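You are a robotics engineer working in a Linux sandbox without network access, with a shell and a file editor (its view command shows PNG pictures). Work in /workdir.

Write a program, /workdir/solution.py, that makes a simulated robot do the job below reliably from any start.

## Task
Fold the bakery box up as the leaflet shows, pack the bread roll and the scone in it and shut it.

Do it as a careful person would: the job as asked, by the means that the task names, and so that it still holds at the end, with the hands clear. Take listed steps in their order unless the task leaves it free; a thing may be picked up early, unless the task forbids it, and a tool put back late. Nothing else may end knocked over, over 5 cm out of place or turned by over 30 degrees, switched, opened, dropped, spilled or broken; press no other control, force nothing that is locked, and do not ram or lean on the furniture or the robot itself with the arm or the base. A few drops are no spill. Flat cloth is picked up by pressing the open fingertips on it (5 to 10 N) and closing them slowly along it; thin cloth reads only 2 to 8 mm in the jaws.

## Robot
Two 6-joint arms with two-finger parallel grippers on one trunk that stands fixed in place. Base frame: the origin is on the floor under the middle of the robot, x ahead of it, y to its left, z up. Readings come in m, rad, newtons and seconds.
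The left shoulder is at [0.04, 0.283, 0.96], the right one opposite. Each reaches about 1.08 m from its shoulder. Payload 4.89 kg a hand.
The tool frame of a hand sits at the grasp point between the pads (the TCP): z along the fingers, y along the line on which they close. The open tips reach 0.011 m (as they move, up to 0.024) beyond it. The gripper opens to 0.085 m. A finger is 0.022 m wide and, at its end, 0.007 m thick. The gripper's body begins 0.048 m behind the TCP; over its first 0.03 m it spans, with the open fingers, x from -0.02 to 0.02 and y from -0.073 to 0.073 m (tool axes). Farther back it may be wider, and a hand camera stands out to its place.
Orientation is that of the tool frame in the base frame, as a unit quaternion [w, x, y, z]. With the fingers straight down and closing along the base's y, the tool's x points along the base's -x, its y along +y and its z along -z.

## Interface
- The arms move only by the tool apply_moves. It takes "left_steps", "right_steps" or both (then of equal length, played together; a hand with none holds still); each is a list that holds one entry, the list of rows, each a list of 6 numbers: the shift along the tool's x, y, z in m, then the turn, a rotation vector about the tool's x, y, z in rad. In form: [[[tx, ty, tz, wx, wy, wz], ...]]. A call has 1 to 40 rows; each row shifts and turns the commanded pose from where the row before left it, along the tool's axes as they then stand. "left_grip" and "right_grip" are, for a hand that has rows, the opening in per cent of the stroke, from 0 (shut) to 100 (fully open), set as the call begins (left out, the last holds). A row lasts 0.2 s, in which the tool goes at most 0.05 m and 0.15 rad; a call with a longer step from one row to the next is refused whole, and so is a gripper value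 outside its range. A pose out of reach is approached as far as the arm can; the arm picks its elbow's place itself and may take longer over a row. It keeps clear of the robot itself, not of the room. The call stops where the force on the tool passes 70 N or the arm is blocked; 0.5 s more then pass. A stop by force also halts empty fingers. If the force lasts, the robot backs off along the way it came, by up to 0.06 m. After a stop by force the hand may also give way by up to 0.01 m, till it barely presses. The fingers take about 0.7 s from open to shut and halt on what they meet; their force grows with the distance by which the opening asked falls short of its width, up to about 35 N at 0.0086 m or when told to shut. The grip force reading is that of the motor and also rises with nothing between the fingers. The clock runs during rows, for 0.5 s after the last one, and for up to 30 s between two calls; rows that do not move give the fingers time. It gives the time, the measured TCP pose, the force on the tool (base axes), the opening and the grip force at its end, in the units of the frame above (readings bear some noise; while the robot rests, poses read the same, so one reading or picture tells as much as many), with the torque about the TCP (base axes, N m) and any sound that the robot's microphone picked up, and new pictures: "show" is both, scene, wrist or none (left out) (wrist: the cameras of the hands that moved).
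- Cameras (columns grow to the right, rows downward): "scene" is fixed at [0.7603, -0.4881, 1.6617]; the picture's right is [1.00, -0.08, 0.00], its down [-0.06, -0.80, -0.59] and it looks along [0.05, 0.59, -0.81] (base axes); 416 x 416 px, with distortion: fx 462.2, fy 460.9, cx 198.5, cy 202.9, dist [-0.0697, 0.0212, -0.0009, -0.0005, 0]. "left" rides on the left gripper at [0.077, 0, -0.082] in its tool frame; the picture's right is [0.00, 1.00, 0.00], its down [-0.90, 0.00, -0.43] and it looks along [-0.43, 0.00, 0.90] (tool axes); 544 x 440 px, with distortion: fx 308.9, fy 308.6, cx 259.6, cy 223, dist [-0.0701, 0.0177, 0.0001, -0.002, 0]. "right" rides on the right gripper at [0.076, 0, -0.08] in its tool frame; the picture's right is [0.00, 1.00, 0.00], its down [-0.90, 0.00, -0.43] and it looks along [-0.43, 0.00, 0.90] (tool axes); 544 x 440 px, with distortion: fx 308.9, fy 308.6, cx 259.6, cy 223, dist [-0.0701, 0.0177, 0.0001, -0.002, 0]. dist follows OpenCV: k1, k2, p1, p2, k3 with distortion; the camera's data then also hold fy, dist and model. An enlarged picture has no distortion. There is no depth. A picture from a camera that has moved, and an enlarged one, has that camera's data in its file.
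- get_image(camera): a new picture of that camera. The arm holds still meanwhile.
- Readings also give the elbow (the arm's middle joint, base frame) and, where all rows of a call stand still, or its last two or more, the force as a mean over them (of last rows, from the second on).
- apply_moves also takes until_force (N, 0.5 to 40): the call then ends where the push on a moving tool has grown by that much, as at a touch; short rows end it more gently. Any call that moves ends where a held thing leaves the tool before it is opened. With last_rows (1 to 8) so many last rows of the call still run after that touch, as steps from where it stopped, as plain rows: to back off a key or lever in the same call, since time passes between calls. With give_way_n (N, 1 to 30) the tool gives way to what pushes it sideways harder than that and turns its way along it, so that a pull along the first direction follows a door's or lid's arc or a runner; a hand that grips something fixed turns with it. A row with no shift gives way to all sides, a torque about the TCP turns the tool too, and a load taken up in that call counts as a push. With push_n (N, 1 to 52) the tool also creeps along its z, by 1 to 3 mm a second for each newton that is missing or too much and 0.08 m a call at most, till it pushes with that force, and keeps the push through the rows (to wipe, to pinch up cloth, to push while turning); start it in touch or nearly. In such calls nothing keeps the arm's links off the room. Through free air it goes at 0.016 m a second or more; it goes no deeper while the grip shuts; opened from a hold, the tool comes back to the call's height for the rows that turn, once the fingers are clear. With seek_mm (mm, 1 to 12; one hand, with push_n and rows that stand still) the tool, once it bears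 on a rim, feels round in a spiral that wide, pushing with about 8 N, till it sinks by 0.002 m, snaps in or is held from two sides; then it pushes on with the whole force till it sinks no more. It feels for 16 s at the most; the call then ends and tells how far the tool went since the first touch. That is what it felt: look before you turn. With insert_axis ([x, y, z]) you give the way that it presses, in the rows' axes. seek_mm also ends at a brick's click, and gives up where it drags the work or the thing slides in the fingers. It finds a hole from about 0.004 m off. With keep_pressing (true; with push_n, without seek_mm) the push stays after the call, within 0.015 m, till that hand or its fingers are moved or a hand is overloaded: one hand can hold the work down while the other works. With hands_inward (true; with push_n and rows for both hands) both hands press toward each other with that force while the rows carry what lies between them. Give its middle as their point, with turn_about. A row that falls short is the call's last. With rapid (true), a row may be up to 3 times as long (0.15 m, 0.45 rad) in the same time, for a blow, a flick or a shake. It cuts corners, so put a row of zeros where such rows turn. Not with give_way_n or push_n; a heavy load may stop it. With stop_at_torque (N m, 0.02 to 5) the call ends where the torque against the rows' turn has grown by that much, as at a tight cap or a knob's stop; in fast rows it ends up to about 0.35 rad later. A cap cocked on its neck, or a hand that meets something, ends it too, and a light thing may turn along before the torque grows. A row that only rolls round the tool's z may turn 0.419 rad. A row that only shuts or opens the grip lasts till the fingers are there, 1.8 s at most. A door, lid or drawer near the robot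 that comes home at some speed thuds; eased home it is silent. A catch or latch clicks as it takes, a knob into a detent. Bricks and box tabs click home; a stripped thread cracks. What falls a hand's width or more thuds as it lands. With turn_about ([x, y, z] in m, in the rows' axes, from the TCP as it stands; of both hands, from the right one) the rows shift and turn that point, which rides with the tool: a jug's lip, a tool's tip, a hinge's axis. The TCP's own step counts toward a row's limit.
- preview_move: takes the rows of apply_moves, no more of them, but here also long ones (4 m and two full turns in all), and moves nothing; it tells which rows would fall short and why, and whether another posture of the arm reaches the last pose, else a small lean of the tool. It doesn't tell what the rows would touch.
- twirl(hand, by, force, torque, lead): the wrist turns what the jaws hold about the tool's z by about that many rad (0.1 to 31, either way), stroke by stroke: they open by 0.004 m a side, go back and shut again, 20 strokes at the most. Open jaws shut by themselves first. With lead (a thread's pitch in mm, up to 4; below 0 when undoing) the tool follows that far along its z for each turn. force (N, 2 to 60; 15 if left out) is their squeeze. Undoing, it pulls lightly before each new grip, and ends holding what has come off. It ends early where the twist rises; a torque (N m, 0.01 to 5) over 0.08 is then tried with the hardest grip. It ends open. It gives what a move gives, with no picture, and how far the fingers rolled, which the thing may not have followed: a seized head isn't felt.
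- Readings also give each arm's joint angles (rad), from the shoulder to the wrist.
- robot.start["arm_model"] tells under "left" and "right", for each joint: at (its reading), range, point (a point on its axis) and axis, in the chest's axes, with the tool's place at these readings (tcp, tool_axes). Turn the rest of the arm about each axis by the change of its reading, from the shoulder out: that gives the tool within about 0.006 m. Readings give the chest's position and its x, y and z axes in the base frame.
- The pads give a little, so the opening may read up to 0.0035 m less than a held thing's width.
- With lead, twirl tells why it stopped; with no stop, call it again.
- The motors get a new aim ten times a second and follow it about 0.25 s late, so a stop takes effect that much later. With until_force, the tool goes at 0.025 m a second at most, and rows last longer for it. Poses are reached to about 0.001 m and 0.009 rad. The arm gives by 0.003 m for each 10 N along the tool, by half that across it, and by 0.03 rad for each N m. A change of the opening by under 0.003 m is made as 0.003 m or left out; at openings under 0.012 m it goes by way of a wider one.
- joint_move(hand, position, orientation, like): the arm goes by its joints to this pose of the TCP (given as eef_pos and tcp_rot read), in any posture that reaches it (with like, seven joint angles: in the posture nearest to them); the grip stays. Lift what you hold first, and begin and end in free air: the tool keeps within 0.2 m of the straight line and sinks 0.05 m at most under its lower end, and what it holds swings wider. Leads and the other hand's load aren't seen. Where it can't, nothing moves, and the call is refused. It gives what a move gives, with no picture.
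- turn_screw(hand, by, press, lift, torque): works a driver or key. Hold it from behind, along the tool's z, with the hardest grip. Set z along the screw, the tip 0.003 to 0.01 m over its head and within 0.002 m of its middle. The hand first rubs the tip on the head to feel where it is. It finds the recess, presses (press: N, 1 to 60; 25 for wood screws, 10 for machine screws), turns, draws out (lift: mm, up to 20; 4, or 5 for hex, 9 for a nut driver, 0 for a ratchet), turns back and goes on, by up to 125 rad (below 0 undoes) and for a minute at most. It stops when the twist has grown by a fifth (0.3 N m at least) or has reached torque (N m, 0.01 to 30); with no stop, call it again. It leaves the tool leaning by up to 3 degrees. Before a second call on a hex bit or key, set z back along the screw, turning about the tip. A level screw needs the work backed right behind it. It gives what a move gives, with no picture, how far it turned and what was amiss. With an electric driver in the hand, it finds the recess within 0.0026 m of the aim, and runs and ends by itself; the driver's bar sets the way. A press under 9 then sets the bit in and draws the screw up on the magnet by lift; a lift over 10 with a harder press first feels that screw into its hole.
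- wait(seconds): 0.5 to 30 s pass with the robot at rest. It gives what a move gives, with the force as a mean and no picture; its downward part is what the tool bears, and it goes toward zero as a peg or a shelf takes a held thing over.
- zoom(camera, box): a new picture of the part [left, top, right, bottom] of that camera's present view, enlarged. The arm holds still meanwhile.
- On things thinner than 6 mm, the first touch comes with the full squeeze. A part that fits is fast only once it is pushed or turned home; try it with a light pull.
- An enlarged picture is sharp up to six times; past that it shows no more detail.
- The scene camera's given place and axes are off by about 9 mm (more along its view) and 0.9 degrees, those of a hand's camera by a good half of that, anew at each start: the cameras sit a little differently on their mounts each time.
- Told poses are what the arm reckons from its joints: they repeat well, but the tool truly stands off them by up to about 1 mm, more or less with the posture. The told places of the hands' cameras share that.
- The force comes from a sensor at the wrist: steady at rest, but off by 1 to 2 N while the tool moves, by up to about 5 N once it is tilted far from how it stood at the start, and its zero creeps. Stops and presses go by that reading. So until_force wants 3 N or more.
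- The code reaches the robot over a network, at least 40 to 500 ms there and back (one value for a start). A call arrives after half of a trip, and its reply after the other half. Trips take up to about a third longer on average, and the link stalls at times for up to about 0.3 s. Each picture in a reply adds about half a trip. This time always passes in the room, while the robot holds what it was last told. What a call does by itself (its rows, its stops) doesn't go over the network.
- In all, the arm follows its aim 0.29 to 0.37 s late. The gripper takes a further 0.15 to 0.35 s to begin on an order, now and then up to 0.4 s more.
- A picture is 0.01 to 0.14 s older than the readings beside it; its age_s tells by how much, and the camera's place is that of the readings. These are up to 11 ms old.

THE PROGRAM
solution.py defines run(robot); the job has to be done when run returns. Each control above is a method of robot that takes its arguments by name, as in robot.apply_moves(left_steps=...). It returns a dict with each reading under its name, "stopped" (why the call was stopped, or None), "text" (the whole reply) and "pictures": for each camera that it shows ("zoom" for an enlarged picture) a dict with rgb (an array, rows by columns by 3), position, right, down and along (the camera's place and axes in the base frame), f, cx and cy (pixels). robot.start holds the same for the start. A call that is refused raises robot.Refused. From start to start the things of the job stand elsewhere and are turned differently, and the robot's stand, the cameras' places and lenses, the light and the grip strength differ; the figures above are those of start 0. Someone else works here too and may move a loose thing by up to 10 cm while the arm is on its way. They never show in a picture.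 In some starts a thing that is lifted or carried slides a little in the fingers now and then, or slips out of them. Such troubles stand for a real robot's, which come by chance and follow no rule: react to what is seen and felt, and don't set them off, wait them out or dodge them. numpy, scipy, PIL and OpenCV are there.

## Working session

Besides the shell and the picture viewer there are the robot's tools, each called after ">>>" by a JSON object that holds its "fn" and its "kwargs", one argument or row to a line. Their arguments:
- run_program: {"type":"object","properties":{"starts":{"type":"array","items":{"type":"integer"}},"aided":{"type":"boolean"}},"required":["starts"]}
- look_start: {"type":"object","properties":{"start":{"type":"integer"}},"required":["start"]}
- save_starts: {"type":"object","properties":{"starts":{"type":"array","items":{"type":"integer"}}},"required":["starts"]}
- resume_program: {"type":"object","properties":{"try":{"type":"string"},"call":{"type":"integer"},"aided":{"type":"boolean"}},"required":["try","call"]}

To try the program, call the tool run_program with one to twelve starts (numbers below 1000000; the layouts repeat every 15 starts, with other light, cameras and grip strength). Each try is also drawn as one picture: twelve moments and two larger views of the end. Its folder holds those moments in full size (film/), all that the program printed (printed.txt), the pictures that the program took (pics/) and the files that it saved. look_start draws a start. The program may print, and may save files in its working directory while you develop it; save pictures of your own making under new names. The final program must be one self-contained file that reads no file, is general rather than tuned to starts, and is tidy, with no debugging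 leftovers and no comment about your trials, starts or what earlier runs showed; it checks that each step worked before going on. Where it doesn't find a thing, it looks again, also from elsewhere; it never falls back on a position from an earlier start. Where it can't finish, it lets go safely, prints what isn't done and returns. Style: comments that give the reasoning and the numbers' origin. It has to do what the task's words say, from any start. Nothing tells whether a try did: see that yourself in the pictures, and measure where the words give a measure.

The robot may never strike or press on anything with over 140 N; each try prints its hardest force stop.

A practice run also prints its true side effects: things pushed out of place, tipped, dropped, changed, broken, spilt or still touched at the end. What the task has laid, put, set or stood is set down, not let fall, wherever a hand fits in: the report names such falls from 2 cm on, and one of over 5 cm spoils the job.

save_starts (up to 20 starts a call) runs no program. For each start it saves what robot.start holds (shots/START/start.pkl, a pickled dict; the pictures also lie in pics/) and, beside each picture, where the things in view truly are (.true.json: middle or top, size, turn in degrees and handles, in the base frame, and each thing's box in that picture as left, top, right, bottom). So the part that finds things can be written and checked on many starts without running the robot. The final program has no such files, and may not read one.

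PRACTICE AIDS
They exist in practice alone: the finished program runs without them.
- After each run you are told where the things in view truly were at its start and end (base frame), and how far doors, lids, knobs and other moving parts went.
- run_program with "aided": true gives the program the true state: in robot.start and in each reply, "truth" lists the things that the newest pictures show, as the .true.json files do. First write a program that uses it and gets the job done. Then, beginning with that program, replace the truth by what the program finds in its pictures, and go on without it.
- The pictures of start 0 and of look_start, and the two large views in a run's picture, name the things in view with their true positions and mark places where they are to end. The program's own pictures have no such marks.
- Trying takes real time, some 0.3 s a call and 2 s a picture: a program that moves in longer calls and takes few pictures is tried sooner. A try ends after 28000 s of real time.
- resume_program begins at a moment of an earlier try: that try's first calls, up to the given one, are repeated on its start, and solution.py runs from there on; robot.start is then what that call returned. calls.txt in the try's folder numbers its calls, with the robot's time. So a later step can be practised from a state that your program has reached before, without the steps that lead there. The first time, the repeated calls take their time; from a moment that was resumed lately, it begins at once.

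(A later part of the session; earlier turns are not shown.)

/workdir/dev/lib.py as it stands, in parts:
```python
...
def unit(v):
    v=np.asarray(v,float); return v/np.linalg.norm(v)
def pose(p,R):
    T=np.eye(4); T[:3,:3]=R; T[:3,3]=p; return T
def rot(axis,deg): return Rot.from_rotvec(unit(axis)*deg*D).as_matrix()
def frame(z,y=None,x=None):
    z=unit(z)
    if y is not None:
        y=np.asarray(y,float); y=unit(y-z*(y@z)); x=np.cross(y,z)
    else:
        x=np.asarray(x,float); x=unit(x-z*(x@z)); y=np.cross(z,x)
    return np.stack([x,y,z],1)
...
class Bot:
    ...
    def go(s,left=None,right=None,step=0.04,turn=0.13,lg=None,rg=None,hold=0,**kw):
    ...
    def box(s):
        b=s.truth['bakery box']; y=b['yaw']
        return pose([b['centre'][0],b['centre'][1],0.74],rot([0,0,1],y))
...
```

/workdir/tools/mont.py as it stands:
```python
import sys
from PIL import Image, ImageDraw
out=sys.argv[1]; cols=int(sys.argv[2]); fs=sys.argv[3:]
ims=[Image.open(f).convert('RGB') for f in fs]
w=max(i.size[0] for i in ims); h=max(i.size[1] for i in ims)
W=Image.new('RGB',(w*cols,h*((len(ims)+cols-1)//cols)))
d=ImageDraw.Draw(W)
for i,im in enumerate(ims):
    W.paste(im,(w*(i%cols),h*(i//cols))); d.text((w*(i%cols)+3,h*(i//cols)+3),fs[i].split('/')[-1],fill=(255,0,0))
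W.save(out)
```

View /tmp/a.png

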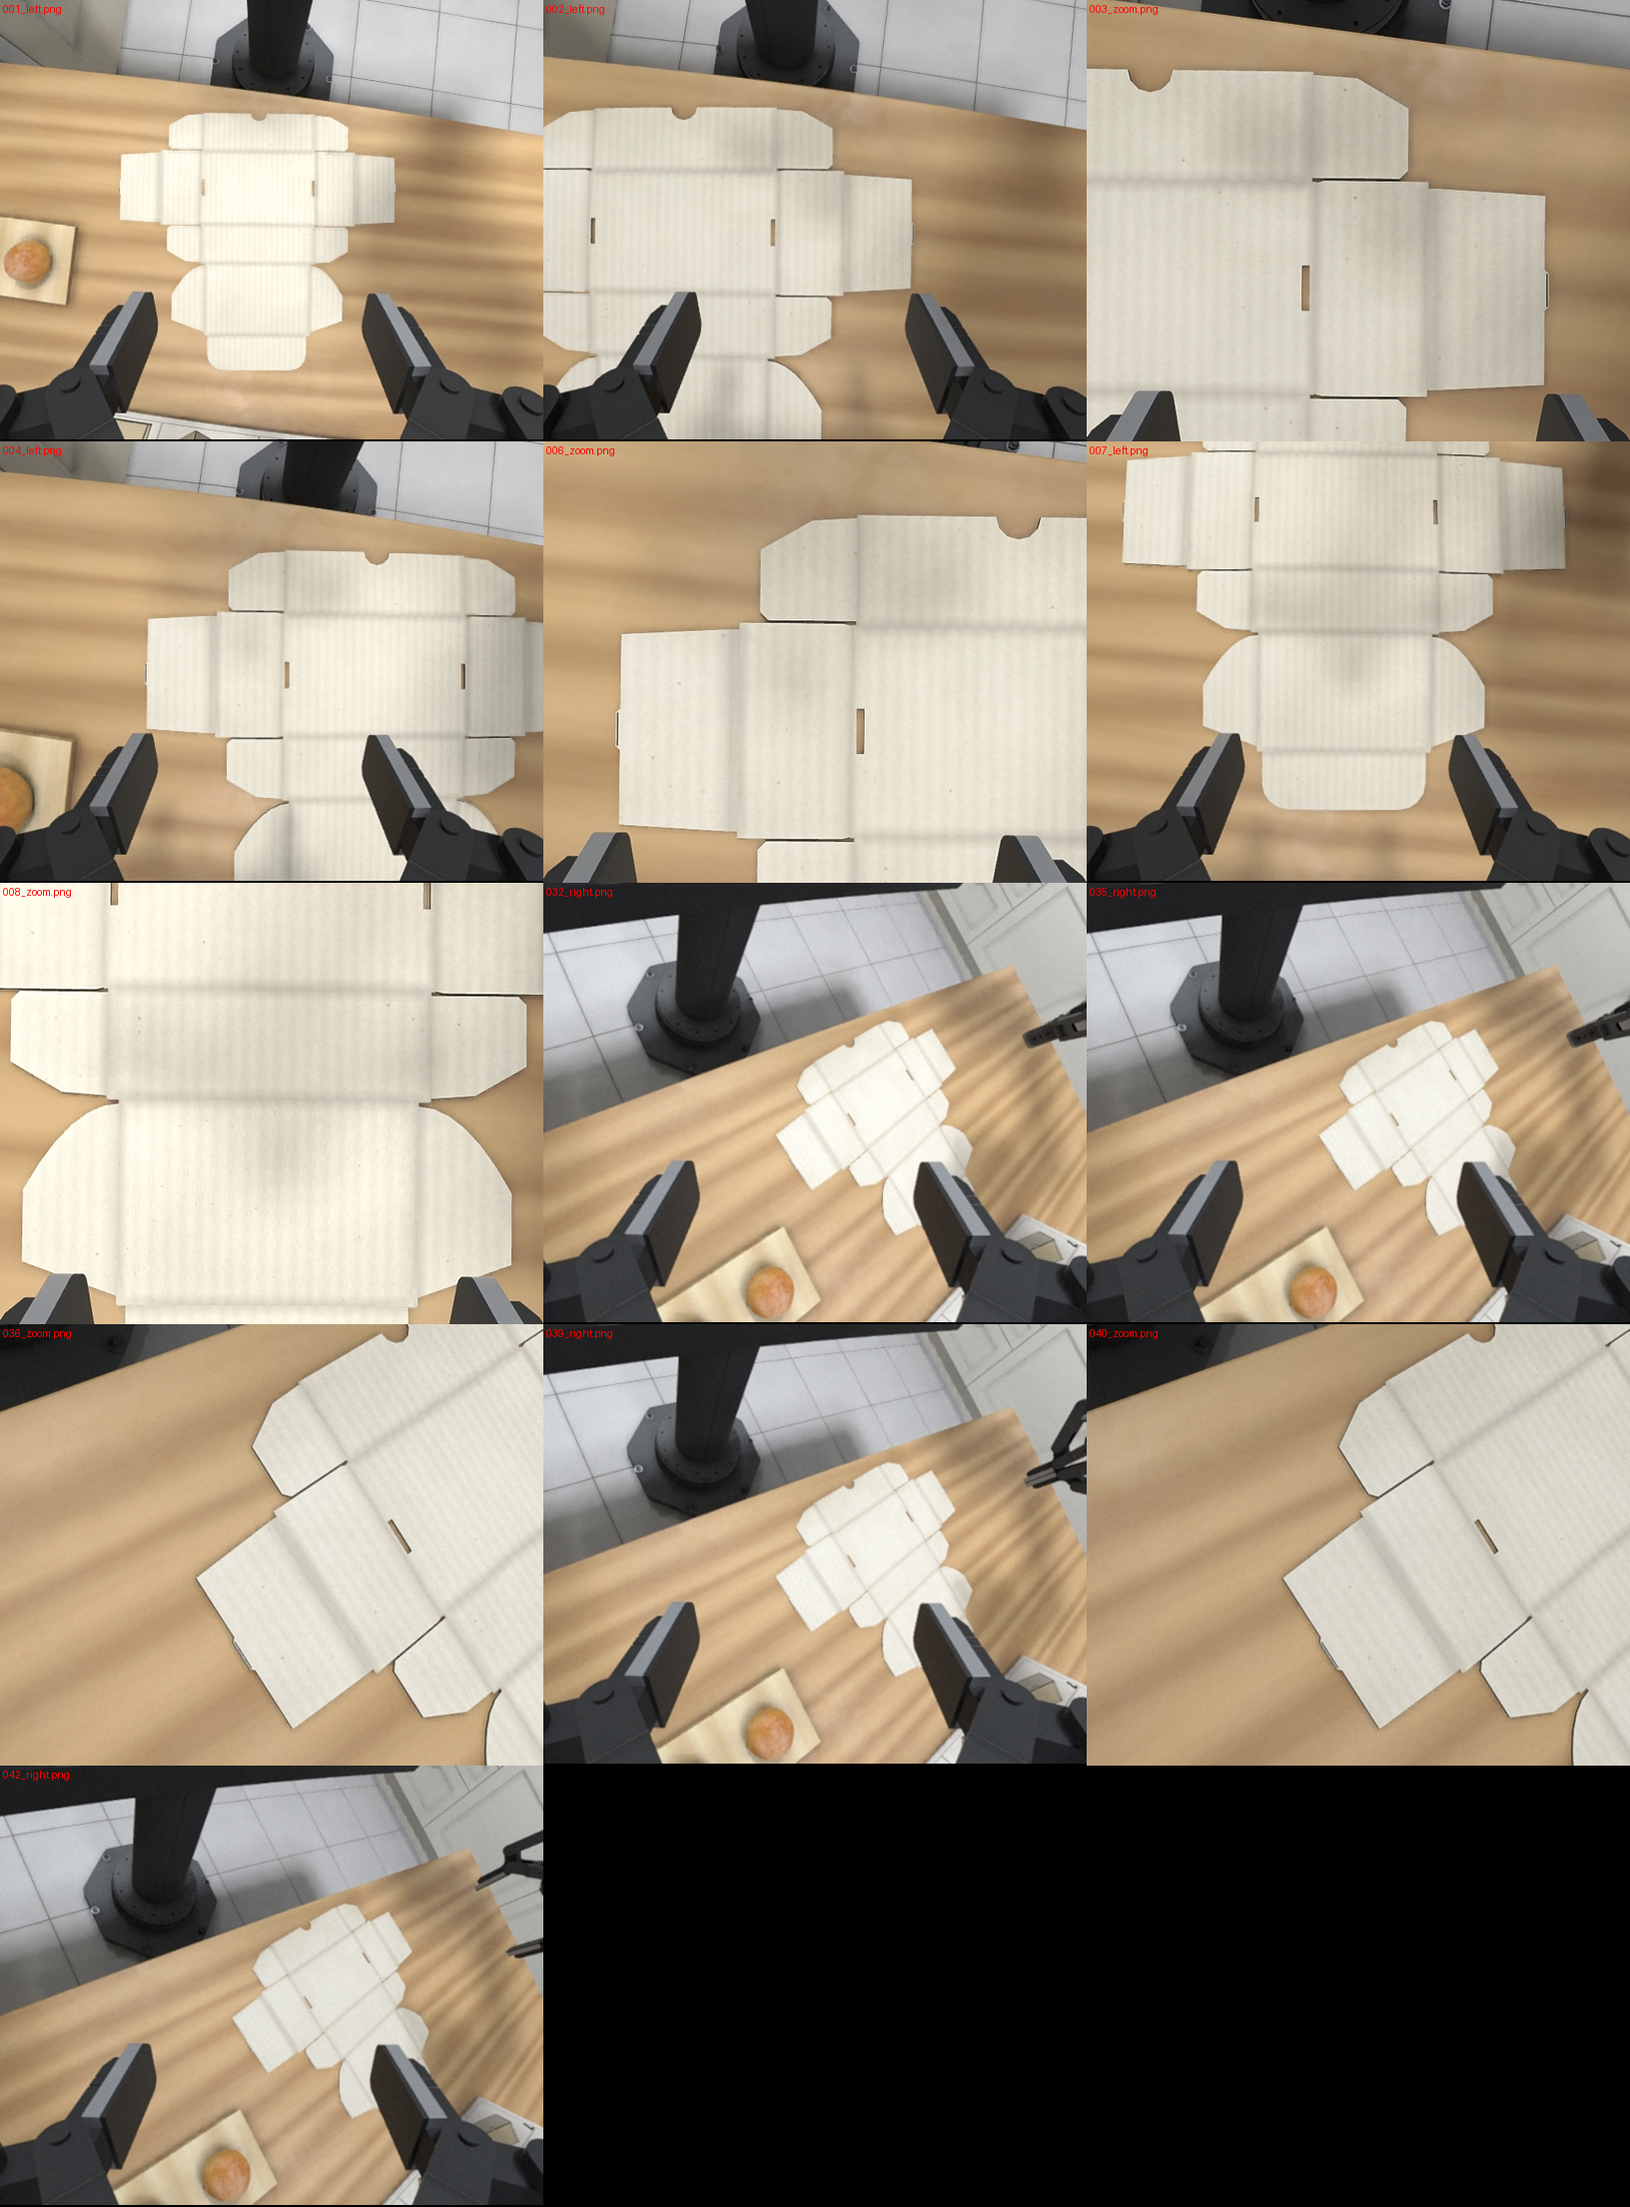

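```bash
cd /workdir; cat > tools/cam.py <<'E'
import numpy as np, cv2, json
def load(f):
    c=json.load(open(f.replace('.png','.json'))); c={k:(np.array(v) if isinstance(v,list) else v) for k,v in c.items()}
    c['rgb']=cv2.imread(f)[:,:,::-1].copy(); return c
def project(c,P):
    d=np.asarray(P,float)-c['position']
    z=d@c['along']; x=d@c['right']/z; y=d@c['down']/z
    if 'dist' in c and c['dist'] is not None:
        k1,k2,p1,p2,k3=c['dist']; r2=x*x+y*y; g=1+k1*r2+k2*r2*r2+k3*r2**3
        x,y=x*g+2*p1*x*y+p2*(r2+2*x*x), y*g+p1*(r2+2*y*y)+2*p2*x*y
    return np.stack([c['f']*x+c['cx'],c.get('fy',c['f'])*y+c['cy']],-1)
def rect(c,ctr,yaw,x0,x1,y0,y1,res,z=0.742):
    X,Y=np.meshgrid(np.arange(x0,x1,res),np.arange(y1,y0,-res))
    a=np.radians(yaw)
    P=np.stack([ctr[0]+X*np.cos(a)-Y*np.sin(a),ctr[1]+X*np.sin(a)+Y*np.cos(a),0*X+z],-1)
    uv=project(c,P).astype(np.float32)
    return cv2.remap(c['rgb'],uv[...,0],uv[...,1],cv2.INTER_CUBIC)
E
python3 - <<'E'
import sys; sys.path.insert(0,'/workdir/tools')
from cam import *
P='/workdir/runs/004_start14/pics/'
c=load(P+'001_left.png')
im=rect(c,(0.537,0.013),-83,-0.21,0.21,-0.12,0.27,0.0003)
im=np.ascontiguousarray(im[:,:,::-1])
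for x in range(-200,201,20):
    u=int((x/1000+0.21)/0.0003); cv2.line(im,(u,0),(u,1300),(255,150,0) if x else (0,0,255),1); cv2.putText(im,str(x),(u+2,12),0,0.4,(0,0,0))
for y in range(-100,261,20):
    v=int((0.27-y/1000)/0.0003); cv2.line(im,(0,v),(1400,v),(255,150,0) if y else (0,0,255),1); cv2.putText(im,str(y),(2,v-2),0,0.4,(0,0,0))
cv2.imwrite('/tmp/a.png',im)
# outlines from the zooms
for f in ['001_left','003_zoom','006_zoom','008_zoom','007_left']:
    c=load(P+f+'.png'); res=0.0002
    im=rect(c,(0.537,0.013),-83,-0.21,0.21,-0.12,0.27,res).astype(float)
    m=((im[...,2]+1)/(im[...,0]+1)>0.74)&(im.sum(2)>380)
    m=cv2.morphologyEx(m.astype(np.uint8),cv2.MORPH_OPEN,np.ones((3,3)))
    cs,h=cv2.findContours(m,cv2.RETR_CCOMP,cv2.CHAIN_APPROX_NONE)
    k=int(np.argmax([cv2.contourArea(q) for q in cs]))
    for j,q in enumerate(cs):
        if j==k or (h[0][j][3]==k and cv2.contourArea(q)>300):
            q=cv2.approxPolyDP(q,4,True)[:,0]
            print(f,' '.join('(%.1f,%.1f)'%((-0.21+u*res)*1000,(0.27-v*res)*1000) for u,v in q))
E
python3 - <<'E'
import json,numpy as np
from collections import defaultdict
A=defaultdict(list)
for i in range(15):
    T={}
    for c in ['scene','left','right']:
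        for t in json.load(open(f'/workdir/shots/{i}/pics/000_{c}.true.json'))['things']: T[t['name']]=t
    b=T['bakery box']; c=np.array(b['centre'][:2])
    l=np.array(T['bakery box left wall top']['centre'][:2])-c if 'bakery box left wall top' in T else None
    a=np.radians(b['yaw'])
    if l is not None: a=np.arctan2(-l[1],-l[0])
    R=np.array([[np.cos(a),np.sin(a)],[-np.sin(a),np.cos(a)]])
    for n,t in T.items():
        if 'pivot' in t: A[n].append(np.r_[R@(np.array(t['pivot'][:2])-c),R@(np.array(t['centre'][:2])-c)])
for n,v in sorted(A.items()): print(n,len(v),np.round(np.mean(v,0)*1000,1))
E
```

```text
001_left (57.4,260.4) (48.4,262.4) (-43.2,261.8) (-50.4,260.2) (-57.2,255.8) (-62.0,249.4) (-64.0,242.4) (-64.6,215.6) (-68.6,212.8) (-69.8,209.4) (-112.0,194.0) (-113.4,192.2) (-114.2,160.8) (-112.6,156.0) (-103.0,140.8) (-93.2,129.0) (-83.6,121.0) (-74.6,117.4) (-74.0,116.0) (-76.6,114.0) (-95.8,112.6) (-120.6,98.2) (-121.0,69.6) (-118.2,64.0) (-128.6,63.6) (-132.2,60.8) (-183.4,58.4) (-185.6,57.2) (-186.2,24.6) (-188.2,16.0) (-188.2,7.0) (-186.4,2.6) (-186.2,-30.4) (-184.0,-31.8) (-133.0,-35.4) (-129.6,-38.0) (-120.0,-39.0) (-119.2,-40.0) (-122.2,-46.2) (-122.0,-72.4) (-114.8,-77.8) (-99.6,-86.2) (-78.8,-88.6) (-73.2,-90.6) (-11.8,-91.4) (-9.8,-90.6) (-6.6,-84.2) (-2.4,-81.6) (1.8,-81.4) (6.6,-83.4) (12.4,-91.6) (75.2,-92.4) (80.6,-90.6) (98.4,-89.8) (120.6,-77.8) (123.6,-75.0) (124.2,-47.2) (121.4,-43.6) (121.4,-41.8) (132.0,-41.6) (136.0,-38.0) (188.0,-35.8) (189.8,-34.2) (190.0,-4.8) (192.0,3.4) (191.6,17.6) (190.2,20.6) (190.6,53.6) (188.6,54.8) (137.6,57.8) (133.0,61.0) (123.0,61.6) (122.4,62.4) (125.8,68.2) (125.4,96.0) (101.4,110.4) (82.0,112.2) (78.2,115.2) (88.0,119.2) (95.8,124.8) (104.8,134.0) (119.2,155.2) (120.2,160.6) (120.4,189.8) (117.4,192.8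) (76.8,208.0) (75.6,211.4) (71.8,214.8) (72.0,236.8) (70.6,246.6) (66.0,254.6)
001_left (75.8,20.0) (77.4,18.2) (77.4,3.2) (76.2,1.4) (74.8,4.2) (74.8,19.0)
001_left (-73.8,21.2) (-72.2,20.6) (-71.8,4.6) (-73.2,2.6) (-74.6,4.6)
003_zoom (-188.2,53.0) (-188.2,19.2) (-189.8,17.6) (-188.8,16.4) (-189.0,1.6) (-190.0,1.6) (-190.4,14.2) (-190.4,1.6) (-188.4,-0.6) (-188.2,-35.0) (-134.2,-38.2) (-134.0,-41.2) (-80.0,-41.4) (-79.8,-43.4) (-120.6,-43.0) (-124.6,-46.6) (-124.8,-75.6) (-101.0,-89.8) (-80.8,-91.4) (-79.0,-93.0) (-15.0,-93.8) (-13.2,-88.6) (-10.6,-85.8) (-3.8,-83.4) (1.0,-84.6) (5.0,-88.6) (6.6,-94.0) (25.4,-94.2) (25.8,77.2) (14.8,67.4) (9.0,67.2) (3.4,57.6) (1.6,56.4) (2.8,58.2) (1.8,59.6) (4.0,60.2) (3.2,61.8) (5.0,61.8) (7.2,67.2) (9.8,68.4) (16.2,79.0) (9.6,79.4) (8.8,78.2) (8.8,79.4) (4.8,79.4) (-7.0,57.2) (-13.0,56.0) (-15.0,59.0) (-18.2,79.6) (-123.0,79.8) (-123.6,64.2) (-119.4,60.2) (-78.8,59.8) (-79.0,58.0) (-133.0,59.0) (-133.6,56.0)
003_zoom (-78.0,18.6) (-74.6,18.4) (-75.0,-2.4) (-78.6,-2.0)
006_zoom (-27.8,77.6) (-27.6,-91.6) (-6.6,-92.0) (-5.0,-86.6) (-1.4,-83.2) (3.6,-81.8) (10.6,-84.6) (13.0,-87.2) (14.8,-92.4) (79.2,-93.0) (79.6,-91.6) (100.0,-90.6) (124.4,-76.8) (124.8,-48.0) (120.8,-44.0) (80.2,-43.6) (80.2,-41.6) (133.6,-43.0) (135.0,-39.8) (189.4,-37.2) (190.0,-3.0) (192.0,-0.8) (192.2,14.6) (190.2,16.8) (190.4,51.4) (136.4,54.8) (135.6,57.6) (81.2,57.8) (81.0,59.6) (122.2,59.4) (126.0,63.2) (126.0,78.6) (16.2,78.6) (12.4,59.2) (10.0,56.4) (4.6,57.6) (-7.0,78.4) (-18.0,78.4) (-12.0,68.0) (-16.8,68.0)
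006_zoom (191.4,14.6) (191.2,-1.0)
006_zoom (76.6,18.6) (79.6,18.2) (79.2,-2.6) (76.2,-2.6)
008_zoom (-118.8,219.4) (-106.8,199.0) (-104.8,197.4) (-100.6,197.0) (-113.4,191.8) (-113.4,158.0) (-101.8,139.4) (-92.4,128.4) (-83.8,121.6) (-77.4,118.6) (-70.4,117.6) (-69.8,116.2) (-74.8,115.8) (-76.0,113.8) (-96.4,112.6) (-120.4,98.8) (-120.4,69.8) (-116.8,66.2) (-76.4,65.8) (-75.8,64.2) (-128.0,65.0) (-128.0,12.8) (-75.6,12.8) (-75.2,25.2) (-72.4,24.4) (-72.2,12.8) (70.6,12.8) (71.8,23.2) (74.6,22.6) (74.6,12.8) (126.0,13.0) (125.8,62.0) (75.8,62.4) (76.2,63.8) (117.2,63.2) (121.0,67.4) (121.2,96.4) (97.4,110.6) (77.0,112.2) (75.6,114.2) (70.8,114.4) (71.0,116.0) (78.0,117.0) (85.2,120.2) (92.6,125.6) (101.2,134.6) (115.6,156.0) (116.2,189.8) (102.4,195.4) (117.0,219.2) (105.4,219.2) (93.2,196.8) (87.4,195.8) (85.0,201.8) (72.8,206.0) (71.8,210.6) (67.8,211.4) (68.0,219.4) (-65.0,219.4) (-65.2,212.4) (-69.4,211.4) (-70.0,207.2) (-87.6,201.4) (-90.4,197.2) (-95.8,198.4) (-107.6,219.4)
007_left (136.8,252.8) (131.6,248.0) (131.6,246.4) (126.2,246.0) (124.8,247.8) (124.0,246.2) (123.0,248.0) (124.6,249.4) (126.8,255.6) (126.0,256.0) (94.0,196.8) (92.2,195.6) (87.4,195.6) (84.6,202.2) (72.8,206.2) (72.2,210.0) (68.6,211.4) (67.4,243.8) (62.6,252.0) (56.6,256.4) (46.2,259.0) (-43.8,259.0) (-49.2,258.0) (-58.2,253.2) (-63.6,245.4) (-65.2,237.8) (-65.6,212.2) (-69.2,211.0) (-70.0,207.2) (-87.2,201.6) (-90.0,197.2) (-96.2,198.0) (-129.6,258.2) (-142.6,258.8) (-112.2,209.4) (-113.0,207.8) (-107.8,199.8) (-103.2,196.6) (-101.8,197.8) (-97.2,198.0) (-113.4,191.0) (-113.0,156.6) (-100.0,136.6) (-90.4,126.2) (-79.2,119.0) (-69.6,116.8) (-70.2,115.4) (-74.6,115.6) (-76.8,113.8) (-96.6,112.4) (-119.8,99.0) (-120.4,69.6) (-116.0,65.6) (-76.4,65.4) (-75.8,64.0) (-129.0,65.0) (-131.0,61.6) (-183.0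,59.2) (-182.8,27.6) (-184.4,23.6) (-183.8,-27.0) (-131.0,-31.0) (-127.8,-34.4) (-76.6,-34.2) (-76.8,-36.2) (-116.8,-35.4) (-121.0,-40.0) (-120.8,-48.0) (0.0,-45.2) (119.4,-47.0) (119.2,-42.6) (116.2,-39.0) (117.4,-37.8) (127.4,-38.0) (131.2,-34.8) (183.6,-32.6) (184.6,0.6) (186.4,3.2) (185.8,10.0) (186.8,11.0) (186.6,18.8) (185.2,21.0) (185.4,54.8) (131.4,58.8) (130.0,61.6) (128.2,62.0) (78.0,61.6) (76.0,62.6) (85.2,63.6) (117.4,62.6) (121.2,67.2) (121.2,96.4) (97.4,110.4) (78.0,112.0) (75.6,114.0) (71.4,114.0) (71.0,115.2) (82.0,118.2) (92.8,125.2) (101.0,133.6) (115.8,155.4) (116.4,189.4) (104.8,194.2) (103.4,195.8) (110.4,206.0) (109.8,207.8)
007_left (75.0,-37.4) (115.2,-38.4) (90.8,-38.6)
007_left (72.0,22.4) (74.0,22.2) (73.6,2.2) (71.0,2.8)
007_left (-74.6,24.6) (-73.6,24.0) (-73.8,21.6) (-72.8,22.0) (-72.6,4.2) (-75.4,4.8)
bakery box back wall 15 [-0.  51.   0.  78.1]
bakery box front wall 13 [ -0.  -51.   -0.1 -77.9]
bakery box left back ear 14 [ -78.4   78.5 -100.5   76.4]
bakery box left front ear 15 [ -78.4  -78.6 -100.6  -76.3]
bakery box left inner wall 15 [-1.396e+02 -1.000e-01 -1.658e+02 -1.000e-01]
bakery box left lid wing 11 [-72.7 154.2 -92.6 156.3]
bakery box left outer wall 15 [ -80.7   -0.2 -108.1   -0. ]
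bakery box left wall top 15 [-1.348e+02 -1.000e-01 -1.373e+02 -0.000e+00]
bakery box lid 8 [ -0.2 105.1  -0.  154.9]
bakery box right back ear 7 [ 78.4  78.1 100.6  76.1]
bakery box right front ear 12 [ 78.2 -78.7 100.4 -76.6]
bakery box right inner wall 6 [1.394e+02 1.000e-01 1.655e+02 2.000e-01]
bakery box right lid wing 2 [ 72.4 154.4  92.5 156.3]
bakery box right outer wall 11 [ 8.09e+01 -1.00e-01  1.08e+02 -1.00e-01]
bakery box right wall top 10 [1.345e+02 1.000e-01 1.374e+02 1.000e-01]
bakery box tuck flap 4 [ -0.3 204.9  -0.4 228.5]
```

View /tmp/a.png

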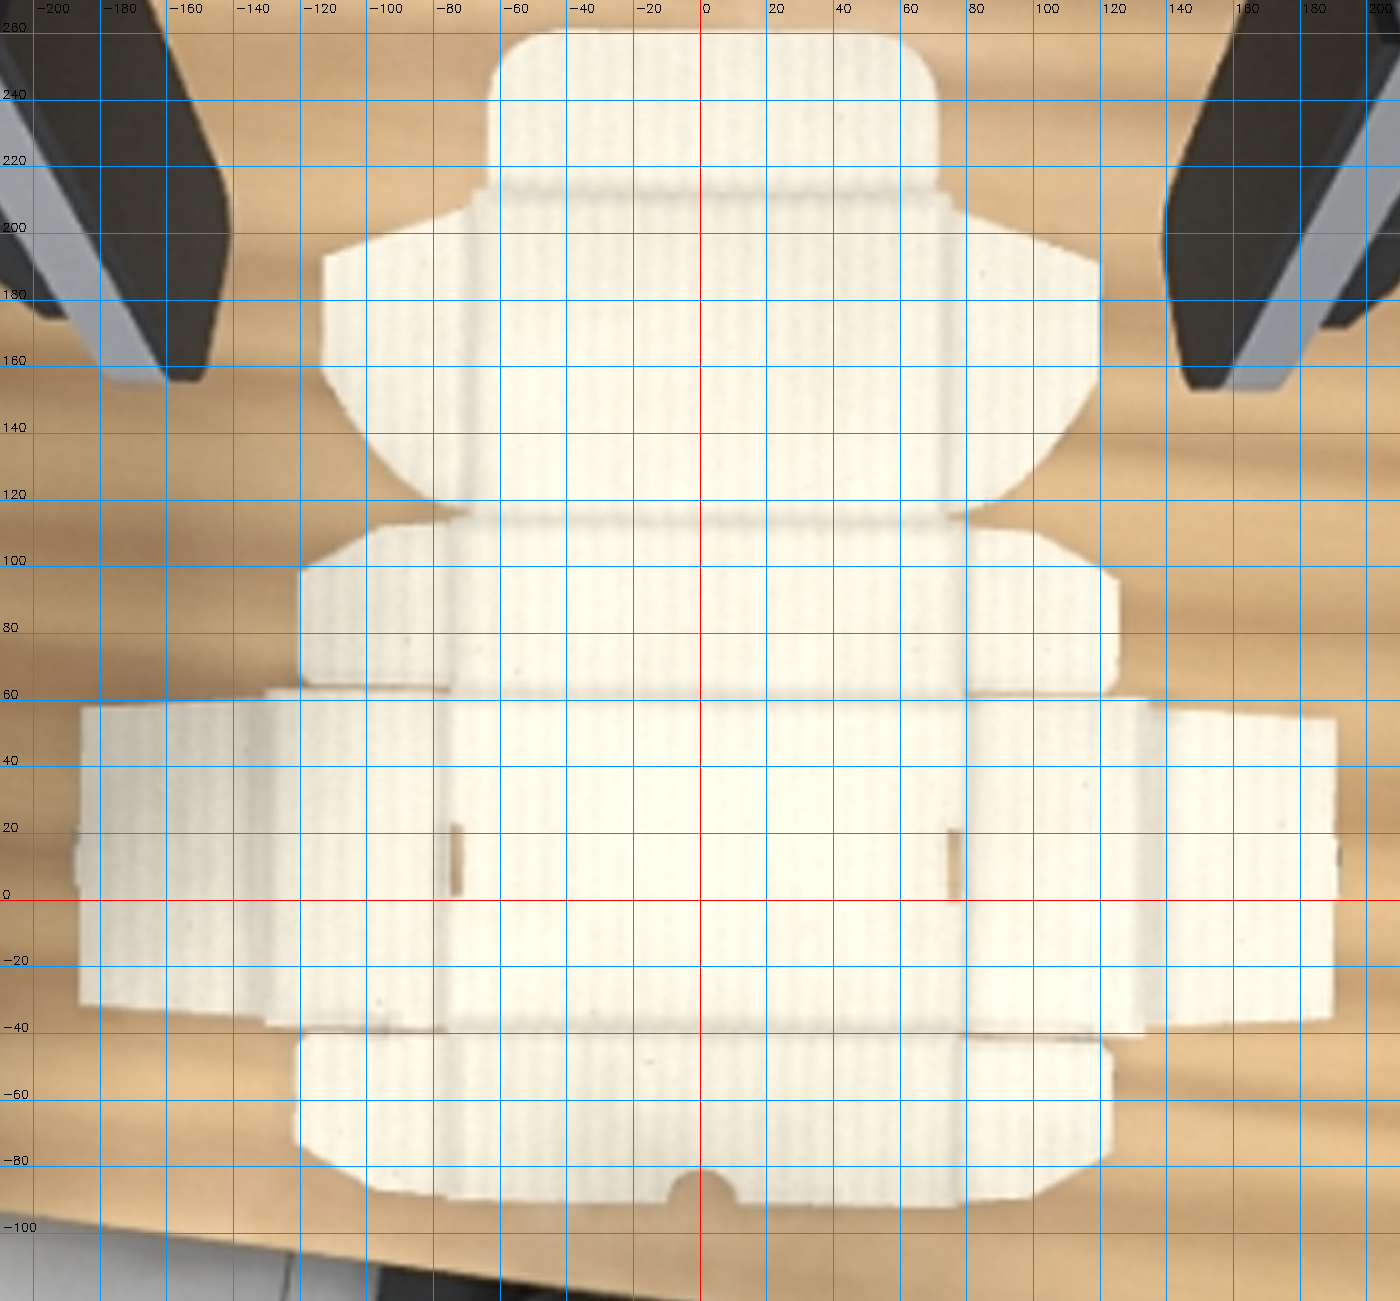

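```bash
cd /workdir
cat >> dev/lib.py <<'E'
class Arm:
    J=[0,1,3,4,5,6]
    def __init__(s,start,h):
        m=start['arm_model'][h]; c=np.array(start['chest position'])
        s.at=np.array(m['at'])[s.J]; s.rng=np.array(m['range'])[s.J]
        s.pt=np.array(m['point'])[s.J]+c; s.ax=np.array([unit(a) for a in np.array(m['axis'])[s.J]])
        s.T0=pose(np.array(m['tcp'])+c,frame(m['tool_axes'][2],y=m['tool_axes'][1]))
    def links(s,q):
        M=np.eye(4); out=[]
        Rs=Rot.from_rotvec(s.ax*(q-s.at)[:,None]).as_matrix()
        for R,p in zip(Rs,s.pt):
            M=M@pose(p-R@p,R); out.append(M)
        return out
    def fk(s,q): return s.links(q)[-1]@s.T0
    def ik(s,T,q=None,it=60):
        q=(s.at if q is None else q).copy()
        for _ in range(it):
            L=s.links(q); E=L[-1]@s.T0
            e=np.r_[T[:3,3]-E[:3,3],0.3*Rot.from_matrix(T[:3,:3]@E[:3,:3].T).as_rotvec()]
            if np.linalg.norm(e)<1e-4: break
            a=np.array([M[:3,:3]@x for M,x in zip(L,s.ax)]); p=np.array([M[:3,:3]@x+M[:3,3] for M,x in zip(L,s.pt)])
            Jm=np.r_[np.cross(a,E[:3,3]-p).T,0.3*a.T]
            d=Jm.T@np.linalg.solve(Jm@Jm.T+1e-4*np.eye(6),e)
            q=np.clip(q+d*min(1,0.3/np.abs(d).max()),s.rng[:,0],s.rng[:,1])
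        return q,np.linalg.norm(e)
E
cat > dev/e2.py <<'E'
def run(robot):
    b=Bot(robot); B=b.box()
    Rd=frame([0,0,-1],y=[0,1,0])
    P=(B@np.r_[-0.16,0.12,0.04,1])[:3]
    for g in (100,80,60,40,20,0):
        b.go(left=pose(P,Rd),lg=g,hold=3)
        r=b.go(left=pose(P-[0,0,0.04],Rd),step=0.003,until_force=5); print(g,r['left_gripper_width'],r['left_eef_pos'][2]-0.74,r['left_contact_force'])
    b.go(left=pose(P,Rd))
    b.go(left=pose(P+[0,0,0.1],Rd))
    G=np.array([0.6,0.12,0.86]); z=unit([0,-1,-1]); al=unit([0,1,-1])
    b.go(left=pose(G,frame(z,y=[1,0,0])))
    c=G-0.07*z-0.42*al
    Rr=rot([1,0,0],45-25.4)@frame([0,0,-1],x=[0,-1,0])
    r=b.go(right=pose(c-Rr@np.array([0.076,0,-0.08]),Rr),show='wrist')
    for y,g in (([1,0,0],0),([1,0,0],100),([1,0,0],40),([0,1,0],0)):
        b.go(left=pose(G,frame(z,y=y)),lg=g,hold=5); print(b.T('left').tolist(),b.last['left_gripper_width'])
        robot.zoom(camera='right',box=[120,100,400,330])
        robot.zoom(camera='right',box=[200,110,320,210])
E
cat dev/lib.py dev/e2.py > solution.py
python3 - <<'E'
import pickle
exec(open('/workdir/dev/lib.py').read())
s=pickle.load(open('/workdir/shots/14/start.pkl','rb'))
A={h:Arm(s,h) for h in ('left','right')}
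G=np.array([0.6,0.12,0.86]); z=unit([0,-1,-1]); al=unit([0,1,-1]); c=G-0.07*z-0.42*al
Rr=rot([1,0,0],45-25.4)@frame([0,0,-1],x=[0,-1,0])
print(A['left'].ik(pose(G,frame(z,y=[1,0,0]))),A['left'].ik(pose(G,frame(z,y=[0,1,0]))))
print(A['right'].ik(pose(c-Rr@np.array([0.076,0,-0.08]),Rr)),c)
E
```

```text
(array([-0.0094,  0.4741,  1.9926,  2.4574,  0.7855, -1.584 ]), np.float64(8.08506148400329e-07)) (array([-0.0094,  0.4741,  1.9929,  2.4577,  0.7855, -0.0132]), np.float64(7.025914788328779e-05))
(array([ 0.3037,  0.2781,  1.2792,  1.6634,  1.245 , -1.2497]), np.float64(2.7510006784097426e-06)) [ 0.6    -0.1275  1.2065]
```

>>> {"fn": "run_program", "kwargs": {
  "starts": [14],
  "aided": true
}}

```text
start 14: the program ran to its end; ended at 48 s after 28 calls; force stops 0; side effects: none; picture: runs/005_start14/film.png
truly, at the start (base frame, m): bakery box middle [0.537, 0.013, 0.741], turned -83.0 degrees; bread roll middle [0.679, -0.282, 0.768], turned -90.0 degrees; bakery box inside top [0.541, 0.014, 0.742], turned -83.0 degrees; scone middle [0.679, -0.378, 0.768], turned -90.0 degrees; bakery box left wall top middle [0.521, 0.149, 0.741], turned to -0.0 degrees (shut 90.0, open 0.0); bakery box left outer wall middle [0.524, 0.12, 0.741], turned to -0.0 degrees (shut 90.0, open 0.0); bakery box left inner wall middle [0.517, 0.178, 0.741], turned to -0.0 degrees (shut 90.0, open 0.0); bakery box left back ear middle [0.601, 0.122, 0.741], turned to 0.0 degrees (shut 90.0, open 0.0); bakery box left front ear middle [0.45, 0.104, 0.741], turned to -0.0 degrees (shut 90.0, open 0.0); bakery box back wall middle [0.615, 0.022, 0.741], turned to -0.0 degrees (shut 90.0, open 0.0); bakery box left lid wing middle [0.681, 0.124, 0.741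], turned to 0.0 degrees (shut 90.0, open 0.0); bakery box front wall middle [0.46, 0.004, 0.741], turned to 0.0 degrees (shut 90.0, open 0.0); bakery box lid middle [0.691, 0.032, 0.741], turned to -0.0 degrees (shut 90.0, open 0.0); bakery box right back ear middle [0.625, -0.078, 0.741], turned to 0.0 degrees (shut 90.0, open 0.0); bakery box right outer wall middle [0.55, -0.094, 0.741], turned to -0.0 degrees (shut 90.0, open 0.0); bakery box tuck flap middle [0.764, 0.041, 0.741], turned to -0.0 degrees (shut 90.0, open 0.0)
truly, at the end (base frame, m): bakery box middle [0.537, 0.013, 0.741], turned -83.0 degrees; bread roll middle [0.679, -0.282, 0.768], turned -90.0 degrees; bakery box inside top [0.541, 0.014, 0.742], turned -83.0 degrees; scone middle [0.679, -0.378, 0.768], turned -90.0 degrees; bakery box left back ear middle [0.601, 0.122, 0.741], turned to 0.0 degrees (shut 90.0, open 0.0); bakery box left outer wall middle [0.524, 0.12, 0.741], turned to -0.0 degrees (shut 90.0, open 0.0); bakery box left lid wing middle [0.681, 0.124, 0.741], turned to 0.0 degrees (shut 90.0, open 0.0); bakery box left wall top middle [0.521, 0.149, 0.741], turned to -0.0 degrees (shut 90.0, open 0.0); bakery box back wall middle [0.615, 0.022, 0.741], turned to -0.0 degrees (shut 90.0, open 0.0); bakery box left inner wall middle [0.517, 0.178, 0.741], turned to -0.0 degrees (shut 90.0, open 0.0); bakery box lid middle [0.691, 0.032, 0.741], turned to -0.0 degrees (shut 90.0, open 0.0); bakery box left front ear middle [0.45, 0.104, 0.741], turned to -0.0 degrees (shut 90.0, open 0.0); bakery box front wall middle [0.46, 0.004, 0.741], turned to 0.0 degrees (shut 90.0, open 0.0); bakery box tuck flap middle [0.764, 0.041, 0.741], turned to -0.0 degrees (shut 90.0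, open 0.0); bakery box right back ear middle [0.625, -0.078, 0.741], turned to 0.0 degrees (shut 90.0, open 0.0); bakery box right lid wing middle [0.704, -0.06, 0.741], turned to 0.0 degrees (shut 90.0, open 0.0)
truly, parts that move: bakery box left wall top turns from 90 (shut) to 0 (open) degrees: -0 at the start, -0 to -0 on the way, -0 at the end; bakery box left outer wall turns from 90 (shut) to 0 (open) degrees: -0 at the start, -0 to -0 on the way, -0 at the end; bakery box left inner wall turns from 90 (shut) to 0 (open) degrees: -0 at the start, -0 to -0 on the way, -0 at the end; bakery box left back ear turns from 90 (shut) to 0 (open) degrees: 0 at the start, 0 to 0 on the way, 0 at the end; bakery box left front ear turns from 90 (shut) to 0 (open) degrees: -0 at the start, -0 to -0 on the way, -0 at the end; bakery box back wall turns from 90 (shut) to 0 (open) degrees: -0 at the start, -0 to -0 on the way, -0 at the end; bakery box left lid wing turns from 90 (shut) to 0 (open) degrees: 0 at the start, 0 to 0 on the way, 0 at the end; bakery box front wall turns from 90 (shut) to 0 (open) degrees: 0 at the start, 0 to 0 on the way, 0 at the end
   stopped: stopped in row 13 (left hand): the force on the tool changed by as much as was asked; the commanded pose now lies on the row's line, as far along as the tool got
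100 0.0852 0.010800000000000032 [-0.2, 0.1, 1.1]
   stopped: stopped in row 11 (left hand): the force on the tool changed by as much as was asked; the commanded pose now lies on the row's line, as far along as the tool got
80 0.0684 0.017000000000000015 [0.6, -0.3, 0.5]
   stopped: stopped in row 9 (left hand): the force on the tool changed by as much as was asked; the commanded pose now lies on the row's line, as far along as the tool got
60 0.0512 0.02080000000000004 [-0.3, 0.6, 1.2]
   stopped: stopped in row 8 (left hand): the force on the tool changed by as much as was asked; the commanded pose now lies on the row's line, as far along as the tool got
40 0.0343 0.0232 [0.2, 0.0, 0.7]
   stopped: stopped in row 8 (left hand): the force on the tool changed by as much as was asked; the commanded pose now lies on the row's line, as far along as the tool got
20 0.0173 0.024599999999999955 [0.2, 0.3, 1.1]
   stopped: stopped in row 8 (left hand): the force on the tool changed by as much as was asked; the commanded pose now lies on the row's line, as far along as the tool got
0 0.0 0.02400000000000002 [-0.1, 0.0, 0.8]
[[0.0036914167561525324, 0.9999920012638004, 0.0015397567184385341, 0.5998], [0.7105977255593616, -0.0015397567184384786, -0.7035968317005914, 0.1204], [-0.7035888329643917, 0.0036914167561525324, -0.7105977255593617, 0.86], [0.0, 0.0, 0.0, 1.0]] 0.0
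[[0.0020684932191613603, 0.9999950012247, -0.0023914141035446534, 0.6], [0.7052192212907838, -0.003154227214332561, -0.7089822993366626, 0.1197], [-0.7089862983569026, -0.00021994611320225177, -0.7052222205559637, 0.8599], [0.0, 0.0, 0.0, 1.0]] 0.0852
[[0.0020684932191613603, 0.9999950012247, -0.0023914141035446534, 0.6], [0.7052192212907838, -0.003154227214332561, -0.7089822993366626, 0.1197], [-0.7089862983569026, -0.00021994611320225177, -0.7052222205559637, 0.8599], [0.0, 0.0, 0.0, 1.0]] 0.0336
[[-0.9999959988076446, -0.0010843231282922309, 0.002612778608025191, 0.6003], [-0.002612778608025191, 0.7080630027748267, -0.70614443104045, 0.1199], [-0.0010843231282922309, -0.7061484322328052, -0.7080630027748267, 0.86], [0.0, 0.0, 0.0, 1.0]] 0.0
```

```bash
cd /workdir; python3 - <<'E'
import sys,glob; sys.path.insert(0,'/workdir/tools')
from cam import *
fs=sorted(glob.glob('/workdir/runs/005_start14/pics/*zoom.png'))
z=np.array([0,-1,-1])/2**.5; G=np.array([0.6,0.12,0.86]); out=[]
for i in range(4):
    c=load(fs[2*i]); res=0.0004
    U,V=np.meshgrid(np.arange(-0.1,0.11,res),np.arange(-0.24,0.04,res))
    P=G+U[...,None]*np.array([1,0,0])+V[...,None]*z
    uv=project(c,P).astype(np.float32); im=cv2.remap(c['rgb'],uv[...,0],uv[...,1],cv2.INTER_CUBIC)[:,:,::-1]
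    im=np.ascontiguousarray((255*(im/255.)**0.6).astype(np.uint8))
    for x in range(-100,101,20):
        u=int((x/1000+0.1)/res); cv2.line(im,(u,0),(u,1300),(255,150,0) if x else (0,0,255),1); cv2.putText(im,str(x),(u+2,12),0,0.4,(0,0,255))
    for y in range(-240,41,20):
        v=int((y/1000+0.24)/res); cv2.line(im,(0,v),(1400,v),(255,150,0) if y else (0,0,255),1); cv2.putText(im,str(y),(2,v-2),0,0.4,(0,0,255))
    out.append(im)
cv2.imwrite('/tmp/a.png',np.vstack([np.hstack(out[:2]),np.hstack(out[2:])]))
E
```

```text
(no output)
```

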